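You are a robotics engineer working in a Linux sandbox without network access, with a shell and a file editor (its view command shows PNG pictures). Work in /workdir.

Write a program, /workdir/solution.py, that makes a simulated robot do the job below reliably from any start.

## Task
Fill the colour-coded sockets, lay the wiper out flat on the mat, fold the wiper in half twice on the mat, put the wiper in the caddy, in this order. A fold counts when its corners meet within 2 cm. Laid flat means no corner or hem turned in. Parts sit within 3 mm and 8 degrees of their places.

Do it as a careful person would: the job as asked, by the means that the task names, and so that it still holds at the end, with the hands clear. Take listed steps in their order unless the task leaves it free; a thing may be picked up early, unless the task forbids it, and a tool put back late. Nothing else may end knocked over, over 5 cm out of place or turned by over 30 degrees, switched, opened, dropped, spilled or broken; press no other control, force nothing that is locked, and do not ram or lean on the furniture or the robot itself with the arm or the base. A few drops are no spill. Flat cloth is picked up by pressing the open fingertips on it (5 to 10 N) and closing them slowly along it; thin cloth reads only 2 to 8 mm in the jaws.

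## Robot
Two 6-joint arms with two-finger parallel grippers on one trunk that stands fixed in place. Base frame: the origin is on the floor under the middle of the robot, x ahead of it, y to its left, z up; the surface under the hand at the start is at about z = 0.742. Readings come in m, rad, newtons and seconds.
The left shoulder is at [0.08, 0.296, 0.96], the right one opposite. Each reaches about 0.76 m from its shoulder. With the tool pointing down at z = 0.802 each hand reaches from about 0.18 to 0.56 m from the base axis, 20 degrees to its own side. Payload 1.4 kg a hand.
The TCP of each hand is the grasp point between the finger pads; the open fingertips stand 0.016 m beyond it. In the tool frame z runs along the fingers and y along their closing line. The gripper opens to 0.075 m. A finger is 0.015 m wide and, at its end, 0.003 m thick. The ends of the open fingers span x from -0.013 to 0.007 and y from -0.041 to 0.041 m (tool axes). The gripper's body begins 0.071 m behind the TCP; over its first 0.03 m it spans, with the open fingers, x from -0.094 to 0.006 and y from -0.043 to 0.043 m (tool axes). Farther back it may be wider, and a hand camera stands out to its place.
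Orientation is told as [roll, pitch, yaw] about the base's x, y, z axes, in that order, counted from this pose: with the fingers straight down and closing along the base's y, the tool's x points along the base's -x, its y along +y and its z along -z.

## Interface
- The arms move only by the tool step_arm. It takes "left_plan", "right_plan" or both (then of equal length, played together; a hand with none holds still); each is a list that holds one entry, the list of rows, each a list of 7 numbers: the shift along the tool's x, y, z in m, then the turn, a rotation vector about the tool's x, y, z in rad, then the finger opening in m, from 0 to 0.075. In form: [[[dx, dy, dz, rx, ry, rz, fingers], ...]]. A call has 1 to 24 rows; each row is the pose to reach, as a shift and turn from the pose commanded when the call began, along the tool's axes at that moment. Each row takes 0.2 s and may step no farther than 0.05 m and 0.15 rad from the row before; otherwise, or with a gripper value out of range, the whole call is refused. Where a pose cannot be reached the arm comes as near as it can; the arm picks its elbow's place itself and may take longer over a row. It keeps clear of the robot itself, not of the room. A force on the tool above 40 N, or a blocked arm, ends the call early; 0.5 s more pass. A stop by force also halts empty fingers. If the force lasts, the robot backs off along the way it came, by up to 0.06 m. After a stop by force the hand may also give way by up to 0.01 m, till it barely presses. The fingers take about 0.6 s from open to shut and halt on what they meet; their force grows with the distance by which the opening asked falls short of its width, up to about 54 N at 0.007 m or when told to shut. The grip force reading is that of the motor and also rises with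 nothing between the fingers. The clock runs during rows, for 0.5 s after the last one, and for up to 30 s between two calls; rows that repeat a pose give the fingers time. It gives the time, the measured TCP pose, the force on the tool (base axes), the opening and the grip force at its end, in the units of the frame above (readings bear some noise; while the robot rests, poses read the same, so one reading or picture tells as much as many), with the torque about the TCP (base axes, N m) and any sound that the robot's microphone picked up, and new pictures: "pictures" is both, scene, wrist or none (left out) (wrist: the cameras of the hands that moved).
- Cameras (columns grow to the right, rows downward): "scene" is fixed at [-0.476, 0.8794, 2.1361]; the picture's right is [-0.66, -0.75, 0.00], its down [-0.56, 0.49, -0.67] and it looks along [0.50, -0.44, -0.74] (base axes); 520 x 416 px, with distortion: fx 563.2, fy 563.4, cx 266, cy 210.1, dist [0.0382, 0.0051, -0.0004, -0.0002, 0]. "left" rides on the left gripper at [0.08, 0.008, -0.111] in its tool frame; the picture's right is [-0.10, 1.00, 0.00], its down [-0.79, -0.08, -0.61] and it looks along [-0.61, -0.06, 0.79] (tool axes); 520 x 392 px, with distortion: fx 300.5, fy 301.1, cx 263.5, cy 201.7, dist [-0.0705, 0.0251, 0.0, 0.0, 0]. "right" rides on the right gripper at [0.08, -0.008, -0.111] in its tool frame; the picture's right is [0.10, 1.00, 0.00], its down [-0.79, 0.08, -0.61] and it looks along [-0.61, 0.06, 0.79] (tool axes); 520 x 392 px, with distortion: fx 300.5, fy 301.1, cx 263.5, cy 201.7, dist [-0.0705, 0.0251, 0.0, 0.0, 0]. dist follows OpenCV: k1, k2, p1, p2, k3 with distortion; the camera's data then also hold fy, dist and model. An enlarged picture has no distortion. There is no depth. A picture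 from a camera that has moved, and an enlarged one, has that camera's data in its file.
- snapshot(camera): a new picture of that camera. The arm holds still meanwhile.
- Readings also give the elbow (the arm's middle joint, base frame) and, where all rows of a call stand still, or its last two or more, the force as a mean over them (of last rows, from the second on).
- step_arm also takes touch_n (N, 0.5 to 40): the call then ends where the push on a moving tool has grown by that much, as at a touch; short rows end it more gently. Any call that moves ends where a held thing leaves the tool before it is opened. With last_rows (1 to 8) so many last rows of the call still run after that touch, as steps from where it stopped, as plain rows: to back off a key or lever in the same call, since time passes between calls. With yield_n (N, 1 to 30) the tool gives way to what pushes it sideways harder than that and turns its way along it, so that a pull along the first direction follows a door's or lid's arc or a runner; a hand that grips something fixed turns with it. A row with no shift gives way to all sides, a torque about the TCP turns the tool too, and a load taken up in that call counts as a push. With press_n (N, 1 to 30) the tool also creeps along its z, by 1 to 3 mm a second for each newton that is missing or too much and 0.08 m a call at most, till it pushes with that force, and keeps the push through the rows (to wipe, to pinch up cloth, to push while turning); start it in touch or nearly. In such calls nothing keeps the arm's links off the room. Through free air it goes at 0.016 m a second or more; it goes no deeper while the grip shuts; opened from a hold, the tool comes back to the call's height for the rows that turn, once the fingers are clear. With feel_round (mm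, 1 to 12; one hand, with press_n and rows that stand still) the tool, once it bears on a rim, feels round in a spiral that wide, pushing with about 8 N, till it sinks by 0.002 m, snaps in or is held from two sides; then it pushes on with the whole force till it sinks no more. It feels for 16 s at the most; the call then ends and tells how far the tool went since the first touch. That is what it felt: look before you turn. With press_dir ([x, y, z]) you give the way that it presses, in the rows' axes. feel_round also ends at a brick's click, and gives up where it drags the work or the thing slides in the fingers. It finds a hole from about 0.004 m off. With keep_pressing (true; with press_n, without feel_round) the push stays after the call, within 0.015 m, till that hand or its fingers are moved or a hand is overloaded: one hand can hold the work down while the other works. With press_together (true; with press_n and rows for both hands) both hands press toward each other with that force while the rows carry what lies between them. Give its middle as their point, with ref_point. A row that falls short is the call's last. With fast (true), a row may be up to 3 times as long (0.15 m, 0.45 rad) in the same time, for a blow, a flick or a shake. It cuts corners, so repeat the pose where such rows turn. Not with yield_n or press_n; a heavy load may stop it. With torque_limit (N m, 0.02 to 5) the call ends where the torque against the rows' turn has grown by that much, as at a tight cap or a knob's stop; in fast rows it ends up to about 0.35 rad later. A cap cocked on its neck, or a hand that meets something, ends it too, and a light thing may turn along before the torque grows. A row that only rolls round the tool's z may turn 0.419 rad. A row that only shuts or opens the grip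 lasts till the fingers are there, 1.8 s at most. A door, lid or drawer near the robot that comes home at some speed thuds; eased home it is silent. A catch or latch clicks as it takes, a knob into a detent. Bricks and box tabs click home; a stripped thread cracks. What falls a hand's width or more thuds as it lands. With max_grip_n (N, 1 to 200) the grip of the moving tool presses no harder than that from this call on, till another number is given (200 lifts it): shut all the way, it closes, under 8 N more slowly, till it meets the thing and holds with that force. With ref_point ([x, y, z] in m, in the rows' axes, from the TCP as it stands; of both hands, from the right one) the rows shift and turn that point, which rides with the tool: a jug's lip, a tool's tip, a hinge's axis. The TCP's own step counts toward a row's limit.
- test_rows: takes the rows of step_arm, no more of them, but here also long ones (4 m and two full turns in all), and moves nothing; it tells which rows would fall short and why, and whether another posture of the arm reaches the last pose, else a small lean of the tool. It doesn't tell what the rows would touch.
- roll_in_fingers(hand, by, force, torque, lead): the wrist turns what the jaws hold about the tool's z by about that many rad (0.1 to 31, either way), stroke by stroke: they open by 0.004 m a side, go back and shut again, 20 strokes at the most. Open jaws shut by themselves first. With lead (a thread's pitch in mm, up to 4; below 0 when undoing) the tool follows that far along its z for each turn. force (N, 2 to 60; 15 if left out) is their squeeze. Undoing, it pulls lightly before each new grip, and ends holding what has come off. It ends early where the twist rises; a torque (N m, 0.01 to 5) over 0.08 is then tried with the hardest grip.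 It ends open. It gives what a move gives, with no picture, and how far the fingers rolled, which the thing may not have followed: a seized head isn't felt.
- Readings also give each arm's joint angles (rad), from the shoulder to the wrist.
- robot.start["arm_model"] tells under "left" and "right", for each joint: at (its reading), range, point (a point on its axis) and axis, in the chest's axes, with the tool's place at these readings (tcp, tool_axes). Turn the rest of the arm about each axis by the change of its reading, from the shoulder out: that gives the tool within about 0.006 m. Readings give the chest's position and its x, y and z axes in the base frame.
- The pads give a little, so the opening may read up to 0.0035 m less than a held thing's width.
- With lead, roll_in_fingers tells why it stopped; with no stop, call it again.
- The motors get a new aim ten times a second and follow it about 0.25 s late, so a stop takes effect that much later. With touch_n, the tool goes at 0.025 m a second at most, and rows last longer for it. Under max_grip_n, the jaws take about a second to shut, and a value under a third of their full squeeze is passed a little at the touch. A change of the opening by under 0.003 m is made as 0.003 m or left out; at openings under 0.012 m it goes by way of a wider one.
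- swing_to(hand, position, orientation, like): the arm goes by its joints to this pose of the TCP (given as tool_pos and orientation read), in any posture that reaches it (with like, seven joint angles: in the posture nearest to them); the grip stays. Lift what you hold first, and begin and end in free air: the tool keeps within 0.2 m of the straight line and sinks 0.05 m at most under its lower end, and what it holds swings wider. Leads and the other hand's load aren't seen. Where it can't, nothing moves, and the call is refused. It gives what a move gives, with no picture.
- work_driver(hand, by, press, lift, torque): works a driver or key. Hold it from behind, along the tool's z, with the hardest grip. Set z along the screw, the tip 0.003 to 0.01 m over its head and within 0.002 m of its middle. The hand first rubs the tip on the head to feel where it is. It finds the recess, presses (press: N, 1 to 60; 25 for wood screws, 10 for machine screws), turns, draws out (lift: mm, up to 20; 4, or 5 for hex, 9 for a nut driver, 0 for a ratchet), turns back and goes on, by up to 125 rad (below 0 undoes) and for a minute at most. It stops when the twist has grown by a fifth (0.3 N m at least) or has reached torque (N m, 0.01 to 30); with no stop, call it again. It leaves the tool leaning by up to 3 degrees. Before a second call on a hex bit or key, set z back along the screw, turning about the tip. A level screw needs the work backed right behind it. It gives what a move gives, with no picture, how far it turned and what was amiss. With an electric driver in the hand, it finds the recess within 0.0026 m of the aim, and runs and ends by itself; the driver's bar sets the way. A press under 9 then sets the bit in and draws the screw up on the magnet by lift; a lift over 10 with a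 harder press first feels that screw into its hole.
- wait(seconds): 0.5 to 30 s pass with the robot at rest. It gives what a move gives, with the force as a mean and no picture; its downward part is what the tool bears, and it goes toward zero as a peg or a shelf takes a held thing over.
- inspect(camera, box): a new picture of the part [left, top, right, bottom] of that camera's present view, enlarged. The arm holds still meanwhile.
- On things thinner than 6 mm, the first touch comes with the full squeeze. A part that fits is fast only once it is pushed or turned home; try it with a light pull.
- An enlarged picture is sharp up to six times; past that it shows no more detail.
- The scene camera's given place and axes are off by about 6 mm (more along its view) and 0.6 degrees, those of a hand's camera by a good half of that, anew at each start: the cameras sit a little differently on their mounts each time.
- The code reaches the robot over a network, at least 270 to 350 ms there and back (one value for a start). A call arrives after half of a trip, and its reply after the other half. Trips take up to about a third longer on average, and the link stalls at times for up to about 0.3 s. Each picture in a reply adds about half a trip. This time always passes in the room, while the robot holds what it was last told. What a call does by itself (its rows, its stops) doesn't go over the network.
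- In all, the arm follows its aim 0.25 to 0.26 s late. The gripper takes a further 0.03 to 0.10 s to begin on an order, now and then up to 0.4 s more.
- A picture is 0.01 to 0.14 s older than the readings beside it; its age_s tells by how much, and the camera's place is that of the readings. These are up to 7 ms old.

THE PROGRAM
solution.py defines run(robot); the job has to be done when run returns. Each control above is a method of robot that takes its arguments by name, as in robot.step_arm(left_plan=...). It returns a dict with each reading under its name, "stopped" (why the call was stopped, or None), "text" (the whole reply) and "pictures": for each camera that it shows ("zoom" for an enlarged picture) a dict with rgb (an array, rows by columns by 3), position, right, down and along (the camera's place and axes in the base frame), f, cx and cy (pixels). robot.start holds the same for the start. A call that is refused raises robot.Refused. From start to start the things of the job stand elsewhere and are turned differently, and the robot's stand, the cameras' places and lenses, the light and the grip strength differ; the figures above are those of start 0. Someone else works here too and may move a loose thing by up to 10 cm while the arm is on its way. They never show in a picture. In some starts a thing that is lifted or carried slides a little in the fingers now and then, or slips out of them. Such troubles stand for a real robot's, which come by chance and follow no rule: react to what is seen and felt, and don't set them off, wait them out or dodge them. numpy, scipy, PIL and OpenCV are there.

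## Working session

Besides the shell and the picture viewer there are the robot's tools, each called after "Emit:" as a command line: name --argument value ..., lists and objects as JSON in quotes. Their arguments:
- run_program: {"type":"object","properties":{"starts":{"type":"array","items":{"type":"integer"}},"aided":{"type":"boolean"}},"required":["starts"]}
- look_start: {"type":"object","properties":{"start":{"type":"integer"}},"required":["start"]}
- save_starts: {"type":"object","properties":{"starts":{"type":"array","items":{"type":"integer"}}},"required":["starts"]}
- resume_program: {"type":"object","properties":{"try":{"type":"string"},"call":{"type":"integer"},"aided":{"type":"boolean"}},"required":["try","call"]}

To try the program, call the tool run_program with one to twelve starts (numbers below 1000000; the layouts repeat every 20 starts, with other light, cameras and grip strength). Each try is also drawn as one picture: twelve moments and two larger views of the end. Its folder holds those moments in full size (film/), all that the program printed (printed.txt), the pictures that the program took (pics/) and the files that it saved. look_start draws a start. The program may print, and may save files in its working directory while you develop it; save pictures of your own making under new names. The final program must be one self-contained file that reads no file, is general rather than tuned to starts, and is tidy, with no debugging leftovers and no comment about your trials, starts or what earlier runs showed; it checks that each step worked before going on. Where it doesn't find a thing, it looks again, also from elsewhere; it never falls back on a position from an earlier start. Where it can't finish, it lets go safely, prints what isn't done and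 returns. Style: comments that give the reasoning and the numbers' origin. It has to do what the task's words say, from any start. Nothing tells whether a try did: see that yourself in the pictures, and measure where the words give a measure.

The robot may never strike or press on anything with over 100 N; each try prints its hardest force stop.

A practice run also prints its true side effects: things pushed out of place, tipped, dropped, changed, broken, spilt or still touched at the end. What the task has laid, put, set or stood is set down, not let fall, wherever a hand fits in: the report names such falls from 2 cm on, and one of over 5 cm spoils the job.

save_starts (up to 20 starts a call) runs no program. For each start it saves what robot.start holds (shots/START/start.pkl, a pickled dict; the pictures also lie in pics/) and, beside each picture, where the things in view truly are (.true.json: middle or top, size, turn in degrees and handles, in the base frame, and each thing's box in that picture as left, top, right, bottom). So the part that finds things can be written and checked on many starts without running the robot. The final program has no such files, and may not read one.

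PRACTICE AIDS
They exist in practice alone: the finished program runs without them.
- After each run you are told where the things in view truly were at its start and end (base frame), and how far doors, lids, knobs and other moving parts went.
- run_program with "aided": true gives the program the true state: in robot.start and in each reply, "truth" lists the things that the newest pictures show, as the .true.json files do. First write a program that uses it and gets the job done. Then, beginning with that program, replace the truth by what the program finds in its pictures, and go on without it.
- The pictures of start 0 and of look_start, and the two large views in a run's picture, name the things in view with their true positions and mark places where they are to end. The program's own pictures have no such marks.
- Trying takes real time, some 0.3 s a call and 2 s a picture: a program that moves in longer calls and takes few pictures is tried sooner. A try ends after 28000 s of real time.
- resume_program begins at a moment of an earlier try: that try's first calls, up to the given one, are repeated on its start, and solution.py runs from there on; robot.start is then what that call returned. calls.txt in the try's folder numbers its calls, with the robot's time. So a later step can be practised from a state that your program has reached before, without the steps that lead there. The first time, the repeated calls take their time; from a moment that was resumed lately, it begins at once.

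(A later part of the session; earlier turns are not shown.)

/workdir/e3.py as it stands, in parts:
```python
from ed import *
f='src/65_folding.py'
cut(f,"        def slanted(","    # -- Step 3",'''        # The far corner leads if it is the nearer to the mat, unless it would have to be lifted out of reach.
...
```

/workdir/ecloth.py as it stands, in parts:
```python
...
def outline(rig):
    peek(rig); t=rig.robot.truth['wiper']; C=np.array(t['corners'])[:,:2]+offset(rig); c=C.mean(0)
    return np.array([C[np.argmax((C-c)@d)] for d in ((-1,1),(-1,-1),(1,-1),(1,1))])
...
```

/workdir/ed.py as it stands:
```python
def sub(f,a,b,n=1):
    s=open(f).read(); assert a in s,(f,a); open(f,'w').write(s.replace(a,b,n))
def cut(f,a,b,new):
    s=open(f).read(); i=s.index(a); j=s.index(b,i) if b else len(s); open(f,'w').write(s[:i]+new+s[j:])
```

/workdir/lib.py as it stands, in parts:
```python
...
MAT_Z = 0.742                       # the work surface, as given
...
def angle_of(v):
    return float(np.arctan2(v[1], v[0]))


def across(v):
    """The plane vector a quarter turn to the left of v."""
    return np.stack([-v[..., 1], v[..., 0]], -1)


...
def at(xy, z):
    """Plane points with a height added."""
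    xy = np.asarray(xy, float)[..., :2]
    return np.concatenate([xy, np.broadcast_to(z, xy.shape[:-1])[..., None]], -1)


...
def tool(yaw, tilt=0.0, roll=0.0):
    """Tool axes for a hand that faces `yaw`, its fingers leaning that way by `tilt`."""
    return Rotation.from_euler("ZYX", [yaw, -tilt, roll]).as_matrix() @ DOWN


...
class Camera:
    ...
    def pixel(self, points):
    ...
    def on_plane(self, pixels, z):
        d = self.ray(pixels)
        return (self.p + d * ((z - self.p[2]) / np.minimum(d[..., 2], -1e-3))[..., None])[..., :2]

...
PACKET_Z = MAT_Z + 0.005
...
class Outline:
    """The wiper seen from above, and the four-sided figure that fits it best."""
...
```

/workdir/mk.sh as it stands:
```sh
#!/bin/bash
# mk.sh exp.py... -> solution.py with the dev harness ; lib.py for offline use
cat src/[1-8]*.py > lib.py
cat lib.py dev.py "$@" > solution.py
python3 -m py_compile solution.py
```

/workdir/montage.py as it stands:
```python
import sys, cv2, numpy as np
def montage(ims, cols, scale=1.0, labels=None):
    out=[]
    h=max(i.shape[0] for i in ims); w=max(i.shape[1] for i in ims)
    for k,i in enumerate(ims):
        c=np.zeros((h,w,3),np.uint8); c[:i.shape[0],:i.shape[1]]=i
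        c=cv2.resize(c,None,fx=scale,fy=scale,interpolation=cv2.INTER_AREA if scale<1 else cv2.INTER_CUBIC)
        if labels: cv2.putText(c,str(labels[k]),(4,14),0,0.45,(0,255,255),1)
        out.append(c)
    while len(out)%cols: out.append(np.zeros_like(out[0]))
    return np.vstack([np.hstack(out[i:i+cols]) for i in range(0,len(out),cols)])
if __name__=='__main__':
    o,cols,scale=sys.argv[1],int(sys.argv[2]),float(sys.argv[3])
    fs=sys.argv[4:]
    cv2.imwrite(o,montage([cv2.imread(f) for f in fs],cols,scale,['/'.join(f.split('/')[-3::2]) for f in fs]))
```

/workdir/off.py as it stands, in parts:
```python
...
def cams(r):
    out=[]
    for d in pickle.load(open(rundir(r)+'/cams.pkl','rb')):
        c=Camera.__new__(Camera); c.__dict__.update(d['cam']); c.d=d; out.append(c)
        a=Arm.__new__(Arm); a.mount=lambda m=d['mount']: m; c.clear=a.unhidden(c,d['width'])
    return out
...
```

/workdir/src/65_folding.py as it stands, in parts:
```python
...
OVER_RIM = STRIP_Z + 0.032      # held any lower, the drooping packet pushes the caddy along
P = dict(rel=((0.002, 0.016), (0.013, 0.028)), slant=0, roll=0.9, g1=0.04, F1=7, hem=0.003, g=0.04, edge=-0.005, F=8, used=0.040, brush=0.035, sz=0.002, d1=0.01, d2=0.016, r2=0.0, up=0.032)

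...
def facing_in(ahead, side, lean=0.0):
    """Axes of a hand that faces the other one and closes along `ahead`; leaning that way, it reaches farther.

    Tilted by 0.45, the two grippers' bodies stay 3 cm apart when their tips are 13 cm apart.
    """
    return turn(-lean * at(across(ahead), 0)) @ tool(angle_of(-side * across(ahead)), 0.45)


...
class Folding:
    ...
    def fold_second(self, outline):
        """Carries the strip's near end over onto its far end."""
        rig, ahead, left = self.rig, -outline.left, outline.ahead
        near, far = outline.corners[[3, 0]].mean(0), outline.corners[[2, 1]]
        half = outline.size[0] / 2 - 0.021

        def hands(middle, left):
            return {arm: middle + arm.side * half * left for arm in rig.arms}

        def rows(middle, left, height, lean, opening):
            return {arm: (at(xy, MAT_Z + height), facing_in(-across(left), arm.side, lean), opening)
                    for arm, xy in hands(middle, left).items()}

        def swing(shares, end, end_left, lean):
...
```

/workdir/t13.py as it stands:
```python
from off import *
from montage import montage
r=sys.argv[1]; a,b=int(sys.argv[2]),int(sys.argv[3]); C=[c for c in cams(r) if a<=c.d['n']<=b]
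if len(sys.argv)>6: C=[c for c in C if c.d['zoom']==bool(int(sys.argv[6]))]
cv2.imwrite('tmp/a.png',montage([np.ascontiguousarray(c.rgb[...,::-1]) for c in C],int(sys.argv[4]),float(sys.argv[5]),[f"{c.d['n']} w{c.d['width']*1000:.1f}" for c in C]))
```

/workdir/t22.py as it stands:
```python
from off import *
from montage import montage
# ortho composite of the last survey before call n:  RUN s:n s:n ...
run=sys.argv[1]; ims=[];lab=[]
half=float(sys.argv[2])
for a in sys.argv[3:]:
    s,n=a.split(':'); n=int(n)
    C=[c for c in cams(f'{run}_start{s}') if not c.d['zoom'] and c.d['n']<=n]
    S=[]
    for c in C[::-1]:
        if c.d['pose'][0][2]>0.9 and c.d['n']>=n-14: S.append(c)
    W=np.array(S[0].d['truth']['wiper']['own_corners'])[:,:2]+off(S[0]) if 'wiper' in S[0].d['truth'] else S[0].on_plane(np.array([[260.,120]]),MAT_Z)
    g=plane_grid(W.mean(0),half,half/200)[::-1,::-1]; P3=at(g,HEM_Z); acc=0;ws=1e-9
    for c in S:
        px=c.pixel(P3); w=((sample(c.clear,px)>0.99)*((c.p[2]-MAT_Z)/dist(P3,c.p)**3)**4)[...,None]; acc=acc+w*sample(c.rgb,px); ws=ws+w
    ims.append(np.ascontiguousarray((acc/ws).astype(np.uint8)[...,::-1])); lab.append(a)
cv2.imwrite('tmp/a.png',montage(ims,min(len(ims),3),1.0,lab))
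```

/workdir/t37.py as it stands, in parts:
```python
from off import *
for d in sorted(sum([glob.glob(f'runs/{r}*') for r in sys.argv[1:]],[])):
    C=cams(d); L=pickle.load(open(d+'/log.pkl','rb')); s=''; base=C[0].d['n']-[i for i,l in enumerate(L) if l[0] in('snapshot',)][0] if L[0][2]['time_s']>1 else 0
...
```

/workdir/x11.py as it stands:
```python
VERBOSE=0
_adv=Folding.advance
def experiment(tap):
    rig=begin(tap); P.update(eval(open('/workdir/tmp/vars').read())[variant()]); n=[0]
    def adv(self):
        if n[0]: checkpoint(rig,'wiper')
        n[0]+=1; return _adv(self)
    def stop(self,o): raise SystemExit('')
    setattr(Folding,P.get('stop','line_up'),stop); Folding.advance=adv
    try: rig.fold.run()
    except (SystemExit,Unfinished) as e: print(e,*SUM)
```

View /workdir/tmp/a.png

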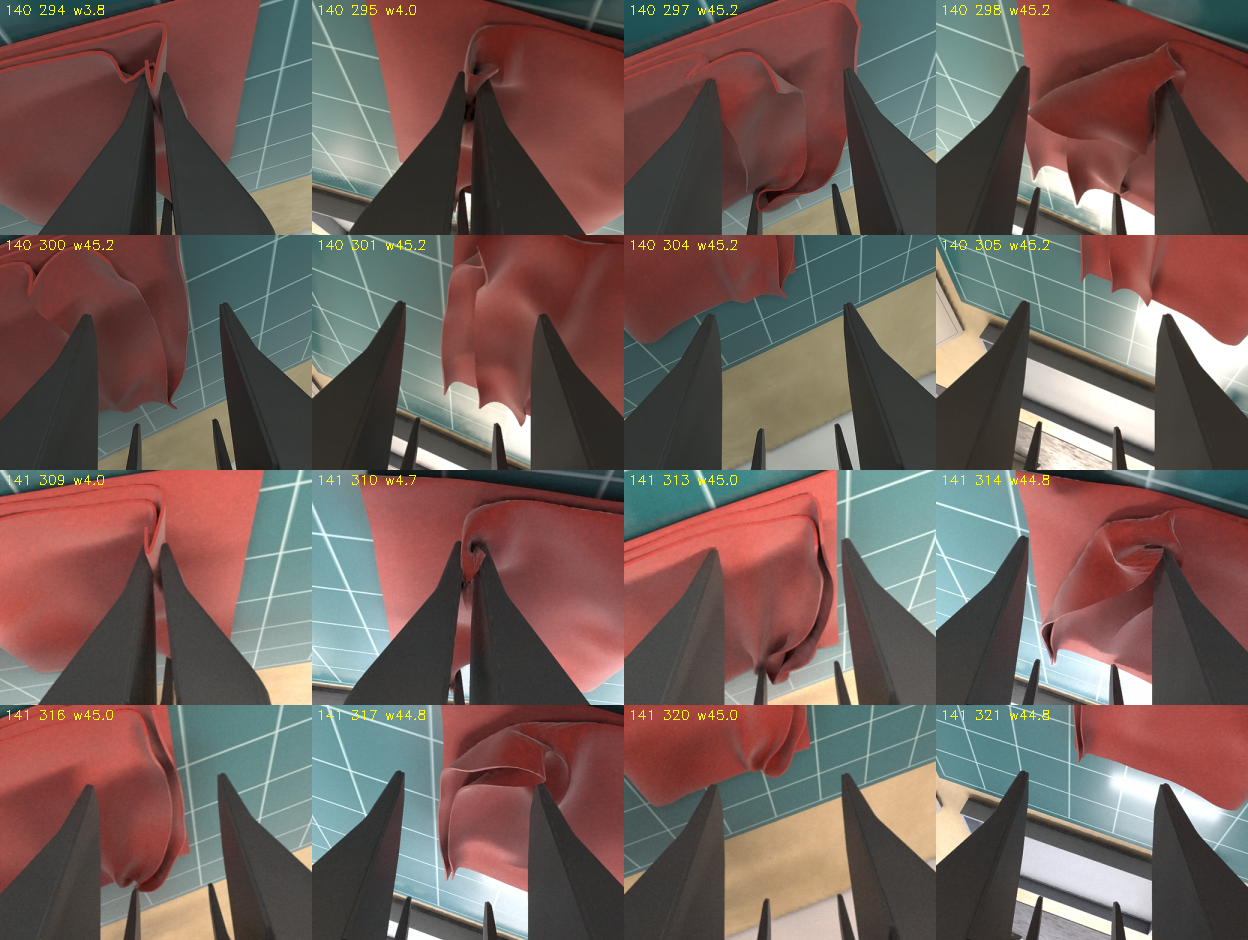

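```bash
cd /workdir && python3 - <<'E'
from ed import *
f='src/65_folding.py'
sub(f,"        half = outline.size[0] / 2 - 0.021\n","        half = {rig.left: outline.size[0] / 2 - P['li'], rig.right: outline.size[0] / 2 - P['ri']}\n")
sub(f,"return {arm: middle + arm.side * half * left for arm in rig.arms}","return {arm: middle + arm.side * half[arm] * left - (arm is rig.right) * P['re'] * across(left) for arm in rig.arms}")
sub(f,"tool(angle_of(-side * across(ahead)), 0.45)","tool(angle_of(-side * across(ahead)), P['tl'] if side > 0 else P['tr'])")
sub(f,"P = dict(","P = dict(li=0.021, ri=0.021, re=0, tl=0.45, tr=0.45, ")
E
cat > t38.py <<'E'
from off import *
from montage import montage
ims=[];lab=[]
for d in sorted(sum([glob.glob(f'runs/{r}*') for r in sys.argv[1:]],[])):
    C=cams(d); tag=d[5:].replace('start','')
    Q=[c for c in C if not c.d['zoom'] and 0<c.d['width']<.009 and c.d['pose'][0][2]<MAT_Z+.012][-2:]
    for c in Q: ims.append(np.ascontiguousarray(c.rgb[110:200,200:320,::-1])); lab.append(f"{tag} w{c.d['width']*1e3:.1f}")
    for c in [c for c in C if c.d['zoom']][2:4]: ims.append(np.ascontiguousarray(c.rgb[...,::-1])); lab.append('')
    S=[c for c in C if c.d['pose'][0][2]>.9 and not c.d['zoom']][-1]; o=Outline([S],S.on_plane(np.array([260.,120]),MAT_Z)[:2],PACKET_Z); u,v=S.pixel(at(o.centre,PACKET_Z)).astype(int)
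    v=max(v,66); ims.append(np.ascontiguousarray(S.rgb[v-66:v+66,u-88:u+88,::-1])); lab.append('')
cv2.imwrite('tmp/a.png',montage([cv2.resize(i,(240,180),interpolation=cv2.INTER_CUBIC) for i in ims],5,1.0,lab))
E
echo "[dict(stop='turn_packet',pics2=1,**v) for v in (dict(ri=.035,tl=.55),dict(re=.008),dict(F=4),dict(tl=.7,tr=.2)) for _ in (0,1)]" > tmp/vars; echo 0 > tmp/variant; ./mk.sh cdev.py x11.py
```

```text
(no output)
```

Emit:
resume_program --try "121_start58" --call 265 --aided true

```text
start 58: the program ran to its end; ended at 471 s after 47 calls; force stops 0; side effects: none; picture: runs/142_start58/film.png
truly, at the start (base frame, m): oil dropper middle [0.517, 0.487, 0.782], turned 81.0 degrees; tip brush middle [0.409, 0.236, 0.776], turned 48.0 degrees; green gauge middle [0.445, 0.529, 0.773], turned 105.0 degrees; red gauge middle [0.455, 0.569, 0.773], turned 98.0 degrees; wax stick middle [0.373, 0.411, 0.771], turned -160.0 degrees; wiper middle [0.511, -0.372, 0.741], its own corners [[0.396, -0.195, 0.744], [0.309, -0.448, 0.739], [0.629, -0.556, 0.741], [0.714, -0.291, 0.741]], 99% lying open; mat top [0.57, -0.02, 0.742], turned -90.0 degrees; caddy top [0.638, 0.325, 0.744], turned -90.0 degrees
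truly, at the end (base frame, m): oil dropper middle [0.477, 0.405, 0.786], turned -171.0 degrees; tip brush middle [0.478, 0.365, 0.78], turned 68.0 degrees; green gauge middle [0.477, 0.325, 0.776], turned 90.0 degrees; red gauge middle [0.478, 0.284, 0.776], turned 59.0 degrees; wax stick middle [0.478, 0.244, 0.774], turned -165.0 degrees; wiper middle [0.566, -0.029, 0.746], its own corners [[0.624, 0.036, 0.762], [0.645, 0.04, 0.743], [0.647, 0.041, 0.745], [0.635, 0.041, 0.761]], 27% lying open; mat top [0.57, -0.02, 0.742], turned -90.0 degrees; caddy top [0.638, 0.325, 0.744], turned -90.0 degrees; caddy middle [0.61, 0.325, 0.752], turned -90.0 degrees
variant 0
 S7 [3.8,4.1] lean0.30 P29(2,1,2|-10,-1,18|-20,-7,19)
```

Emit:
resume_program --try "121_start36" --call 282 --aided true

```text
start 36: the program ran to its end; ended at 482 s after 46 calls; force stops 0; side effects: none; picture: runs/143_start36/film.png
truly, at the start (base frame, m): oil dropper middle [0.355, 0.349, 0.782], turned -24.0 degrees; tip brush middle [0.338, 0.209, 0.776], turned -52.0 degrees; green gauge middle [0.349, 0.287, 0.773], turned 39.0 degrees; red gauge middle [0.325, 0.49, 0.773], turned -51.0 degrees; wax stick middle [0.395, 0.424, 0.771], turned 179.0 degrees; wiper middle [0.516, -0.388, 0.742], its own corners [[0.324, -0.298, 0.742], [0.384, -0.558, 0.742], [0.713, -0.482, 0.741], [0.646, -0.212, 0.743]], 99% lying open; mat top [0.52, -0.07, 0.742], turned -90.0 degrees; caddy top [0.588, 0.275, 0.744], turned -90.0 degrees; caddy middle [0.56, 0.275, 0.752], turned -90.0 degrees
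truly, at the end (base frame, m): oil dropper middle [0.427, 0.355, 0.786], turned -7.0 degrees; tip brush middle [0.428, 0.314, 0.78], turned -24.0 degrees; green gauge middle [0.428, 0.274, 0.776], turned 70.0 degrees; red gauge middle [0.429, 0.234, 0.776], turned -15.0 degrees; wax stick middle [0.428, 0.194, 0.774], turned 174.0 degrees; wiper middle [0.515, -0.076, 0.746], its own corners [[0.572, -0.012, 0.762], [0.592, -0.007, 0.743], [0.594, -0.005, 0.745], [0.578, -0.005, 0.763]], 26% lying open; mat top [0.52, -0.07, 0.742], turned -90.0 degrees; caddy top [0.588, 0.275, 0.744], turned -90.0 degrees; caddy middle [0.56, 0.275, 0.752], turned -90.0 degrees
variant 1
 S9 [3.8,3.8] lean0.22 P29(2,2,2|-14,-0,20|-19,-8,19)
```

Emit:
resume_program --try "121_start58" --call 265 --aided true

```text
start 58: the program ran to its end; ended at 502 s after 68 calls; force stops 0; side effects: none; picture: runs/144_start58/film.png
truly, at the start (base frame, m): oil dropper middle [0.517, 0.487, 0.782], turned 81.0 degrees; tip brush middle [0.409, 0.236, 0.776], turned 48.0 degrees; green gauge middle [0.445, 0.529, 0.773], turned 105.0 degrees; red gauge middle [0.455, 0.569, 0.773], turned 98.0 degrees; wax stick middle [0.373, 0.411, 0.771], turned -160.0 degrees; wiper middle [0.511, -0.372, 0.741], its own corners [[0.396, -0.195, 0.744], [0.309, -0.448, 0.739], [0.629, -0.556, 0.741], [0.714, -0.291, 0.741]], 99% lying open; mat top [0.57, -0.02, 0.742], turned -90.0 degrees; caddy top [0.638, 0.325, 0.744], turned -90.0 degrees
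truly, at the end (base frame, m): oil dropper middle [0.477, 0.405, 0.786], turned -171.0 degrees; tip brush middle [0.478, 0.365, 0.78], turned 68.0 degrees; green gauge middle [0.477, 0.325, 0.776], turned 90.0 degrees; red gauge middle [0.478, 0.284, 0.776], turned 59.0 degrees; wax stick middle [0.478, 0.244, 0.774], turned -165.0 degrees; wiper middle [0.567, -0.026, 0.747], its own corners [[0.622, 0.033, 0.762], [0.625, 0.051, 0.743], [0.622, 0.056, 0.744], [0.636, 0.056, 0.756]], 27% lying open; mat top [0.57, -0.02, 0.742], turned -90.0 degrees; caddy top [0.638, 0.325, 0.744], turned -90.0 degrees; caddy middle [0.61, 0.325, 0.752], turned -90.0 degrees
variant 2
trying again: the fingers didn't catch a clean pleat
 S7 S10 [3.9,2.9] lean0.30 P29(-3,5,1|11,5,13|-3,-18,19)
```

Emit:
resume_program --try "121_start36" --call 282 --aided true

```text
start 36: the program ran to its end; ended at 550 s after 92 calls; force stops 0; side effects: none; picture: runs/145_start36/film.png
truly, at the start (base frame, m): oil dropper middle [0.355, 0.349, 0.782], turned -24.0 degrees; tip brush middle [0.338, 0.209, 0.776], turned -52.0 degrees; green gauge middle [0.349, 0.287, 0.773], turned 39.0 degrees; red gauge middle [0.325, 0.49, 0.773], turned -51.0 degrees; wax stick middle [0.395, 0.424, 0.771], turned 179.0 degrees; wiper middle [0.516, -0.388, 0.742], its own corners [[0.324, -0.298, 0.742], [0.384, -0.558, 0.742], [0.713, -0.482, 0.741], [0.646, -0.212, 0.743]], 99% lying open; mat top [0.52, -0.07, 0.742], turned -90.0 degrees; caddy top [0.588, 0.275, 0.744], turned -90.0 degrees; caddy middle [0.56, 0.275, 0.752], turned -90.0 degrees
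truly, at the end (base frame, m): oil dropper middle [0.427, 0.355, 0.786], turned -7.0 degrees; tip brush middle [0.428, 0.314, 0.78], turned -24.0 degrees; green gauge middle [0.428, 0.274, 0.776], turned 70.0 degrees; red gauge middle [0.429, 0.234, 0.776], turned -15.0 degrees; wax stick middle [0.428, 0.194, 0.774], turned 174.0 degrees; wiper middle [0.509, -0.065, 0.748], its own corners [[0.534, 0.014, 0.767], [0.565, 0.012, 0.743], [0.553, 0.026, 0.743], [0.576, 0.018, 0.755]], 27% lying open; mat top [0.52, -0.07, 0.742], turned -90.0 degrees; caddy top [0.588, 0.275, 0.744], turned -90.0 degrees; caddy middle [0.56, 0.275, 0.752], turned -90.0 degrees
variant 3
trying again: the fingers didn't catch a clean pleat
trying again: the fingers didn't catch a clean pleat
 S9 S8 S12 [4.7,4.1] lean0.07 P44(-11,15,0|11,5,12|-31,5,24)
```

Emit:
resume_program --try "121_start58" --call 265 --aided true

```text
start 58: the program ran to its end; ended at 466 s after 45 calls; force stops 0; side effects: none; picture: runs/146_start58/film.png
truly, at the start (base frame, m): oil dropper middle [0.517, 0.487, 0.782], turned 81.0 degrees; tip brush middle [0.409, 0.236, 0.776], turned 48.0 degrees; green gauge middle [0.445, 0.529, 0.773], turned 105.0 degrees; red gauge middle [0.455, 0.569, 0.773], turned 98.0 degrees; wax stick middle [0.373, 0.411, 0.771], turned -160.0 degrees; wiper middle [0.511, -0.372, 0.741], its own corners [[0.396, -0.195, 0.744], [0.309, -0.448, 0.739], [0.629, -0.556, 0.741], [0.714, -0.291, 0.741]], 99% lying open; mat top [0.57, -0.02, 0.742], turned -90.0 degrees; caddy top [0.638, 0.325, 0.744], turned -90.0 degrees
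truly, at the end (base frame, m): oil dropper middle [0.477, 0.405, 0.786], turned -171.0 degrees; tip brush middle [0.478, 0.365, 0.78], turned 68.0 degrees; green gauge middle [0.477, 0.325, 0.776], turned 90.0 degrees; red gauge middle [0.478, 0.284, 0.776], turned 59.0 degrees; wax stick middle [0.478, 0.244, 0.774], turned -165.0 degrees; wiper middle [0.573, -0.032, 0.746], its own corners [[0.628, 0.036, 0.762], [0.642, 0.046, 0.743], [0.644, 0.048, 0.745], [0.638, 0.042, 0.762]], 26% lying open; mat top [0.57, -0.02, 0.742], turned -90.0 degrees; caddy top [0.638, 0.325, 0.744], turned -90.0 degrees; caddy middle [0.61, 0.325, 0.752], turned -90.0 degrees
variant 4
 S7 [3.8,4.0] lean0.38 P26(2,2,2|-4,-4,19|-13,-11,19)
```

Emit:
resume_program --try "121_start36" --call 282 --aided true

```text
start 36: the program ran to its end; ended at 482 s after 46 calls; force stops 0; side effects: none; picture: runs/147_start36/film.png
truly, at the start (base frame, m): oil dropper middle [0.355, 0.349, 0.782], turned -24.0 degrees; tip brush middle [0.338, 0.209, 0.776], turned -52.0 degrees; green gauge middle [0.349, 0.287, 0.773], turned 39.0 degrees; red gauge middle [0.325, 0.49, 0.773], turned -51.0 degrees; wax stick middle [0.395, 0.424, 0.771], turned 179.0 degrees; wiper middle [0.516, -0.388, 0.742], its own corners [[0.324, -0.298, 0.742], [0.384, -0.558, 0.742], [0.713, -0.482, 0.741], [0.646, -0.212, 0.743]], 99% lying open; mat top [0.52, -0.07, 0.742], turned -90.0 degrees; caddy top [0.588, 0.275, 0.744], turned -90.0 degrees; caddy middle [0.56, 0.275, 0.752], turned -90.0 degrees
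truly, at the end (base frame, m): tip brush middle [0.428, 0.314, 0.78], turned -24.0 degrees; green gauge middle [0.428, 0.274, 0.776], turned 70.0 degrees; red gauge middle [0.429, 0.234, 0.776], turned -15.0 degrees; wax stick middle [0.428, 0.194, 0.774], turned 174.0 degrees; wiper middle [0.51, -0.076, 0.746], its own corners [[0.573, -0.013, 0.762], [0.589, -0.009, 0.743], [0.591, -0.007, 0.745], [0.58, -0.007, 0.76]], 27% lying open; mat top [0.52, -0.07, 0.742], turned -90.0 degrees; caddy top [0.588, 0.275, 0.744], turned -90.0 degrees; caddy middle [0.56, 0.275, 0.752], turned -90.0 degrees
variant 5
 S9 [5.5,3.8] lean0.22 P25(2,2,2|-9,0,17|-15,-7,19)
```

```bash
cd /workdir && python3 t38.py 142 143 144 145 146 147
```

```text
(no output)
```

View /workdir/tmp/a.png

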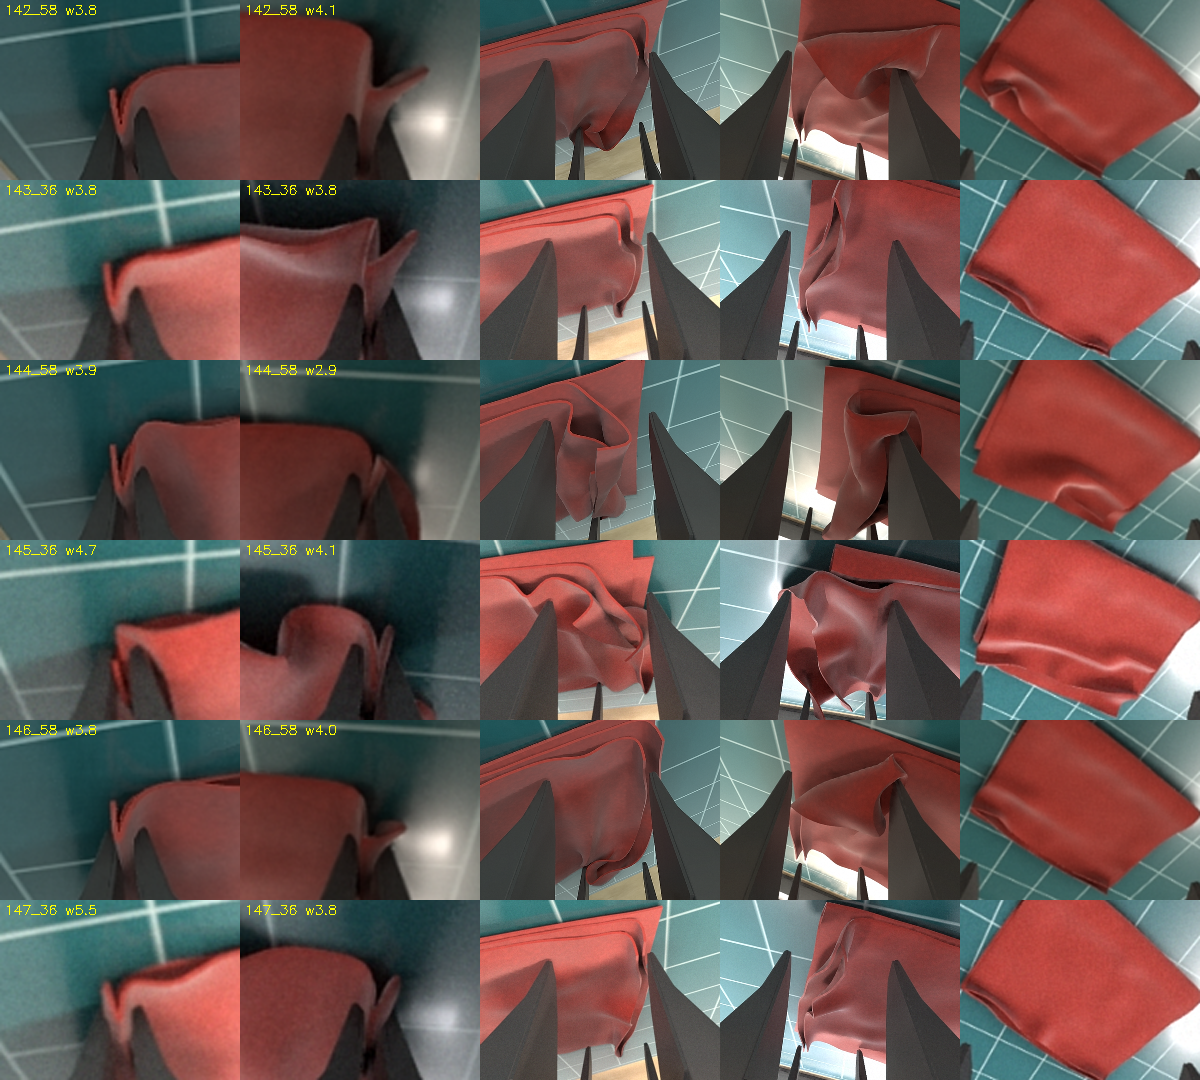

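```bash
cd /workdir && grep -h "seen\|CP" runs/140_start58/trace.txt | cut -c1-210 | head -4; grep -h CP runs/14[12]_*/trace.txt; python3 t22.py 140 0.13 58:315 >/dev/null; python3 t13.py 140_start58 306 316 2 0.8
```

```text
275 seen t423 [[345,62,1],[622,45,1],[625,47,2],[347,69,1]] top9 w39.9,74.9 | size[168 277] flaw3 [3 4 4 3] err[7 4 1 0] uns0 folds1
CP wiper 306
310 seen t466 [[603,41,19],[635,45,1],[637,47,3],[628,41,20]] top24 w45.2,75.0 | size[164 140] flaw41 [4 5 5 6] err[40 14 15 17] uns0 foldsNone
CP wiper 314
CP wiper 322
CP wiper 308
```

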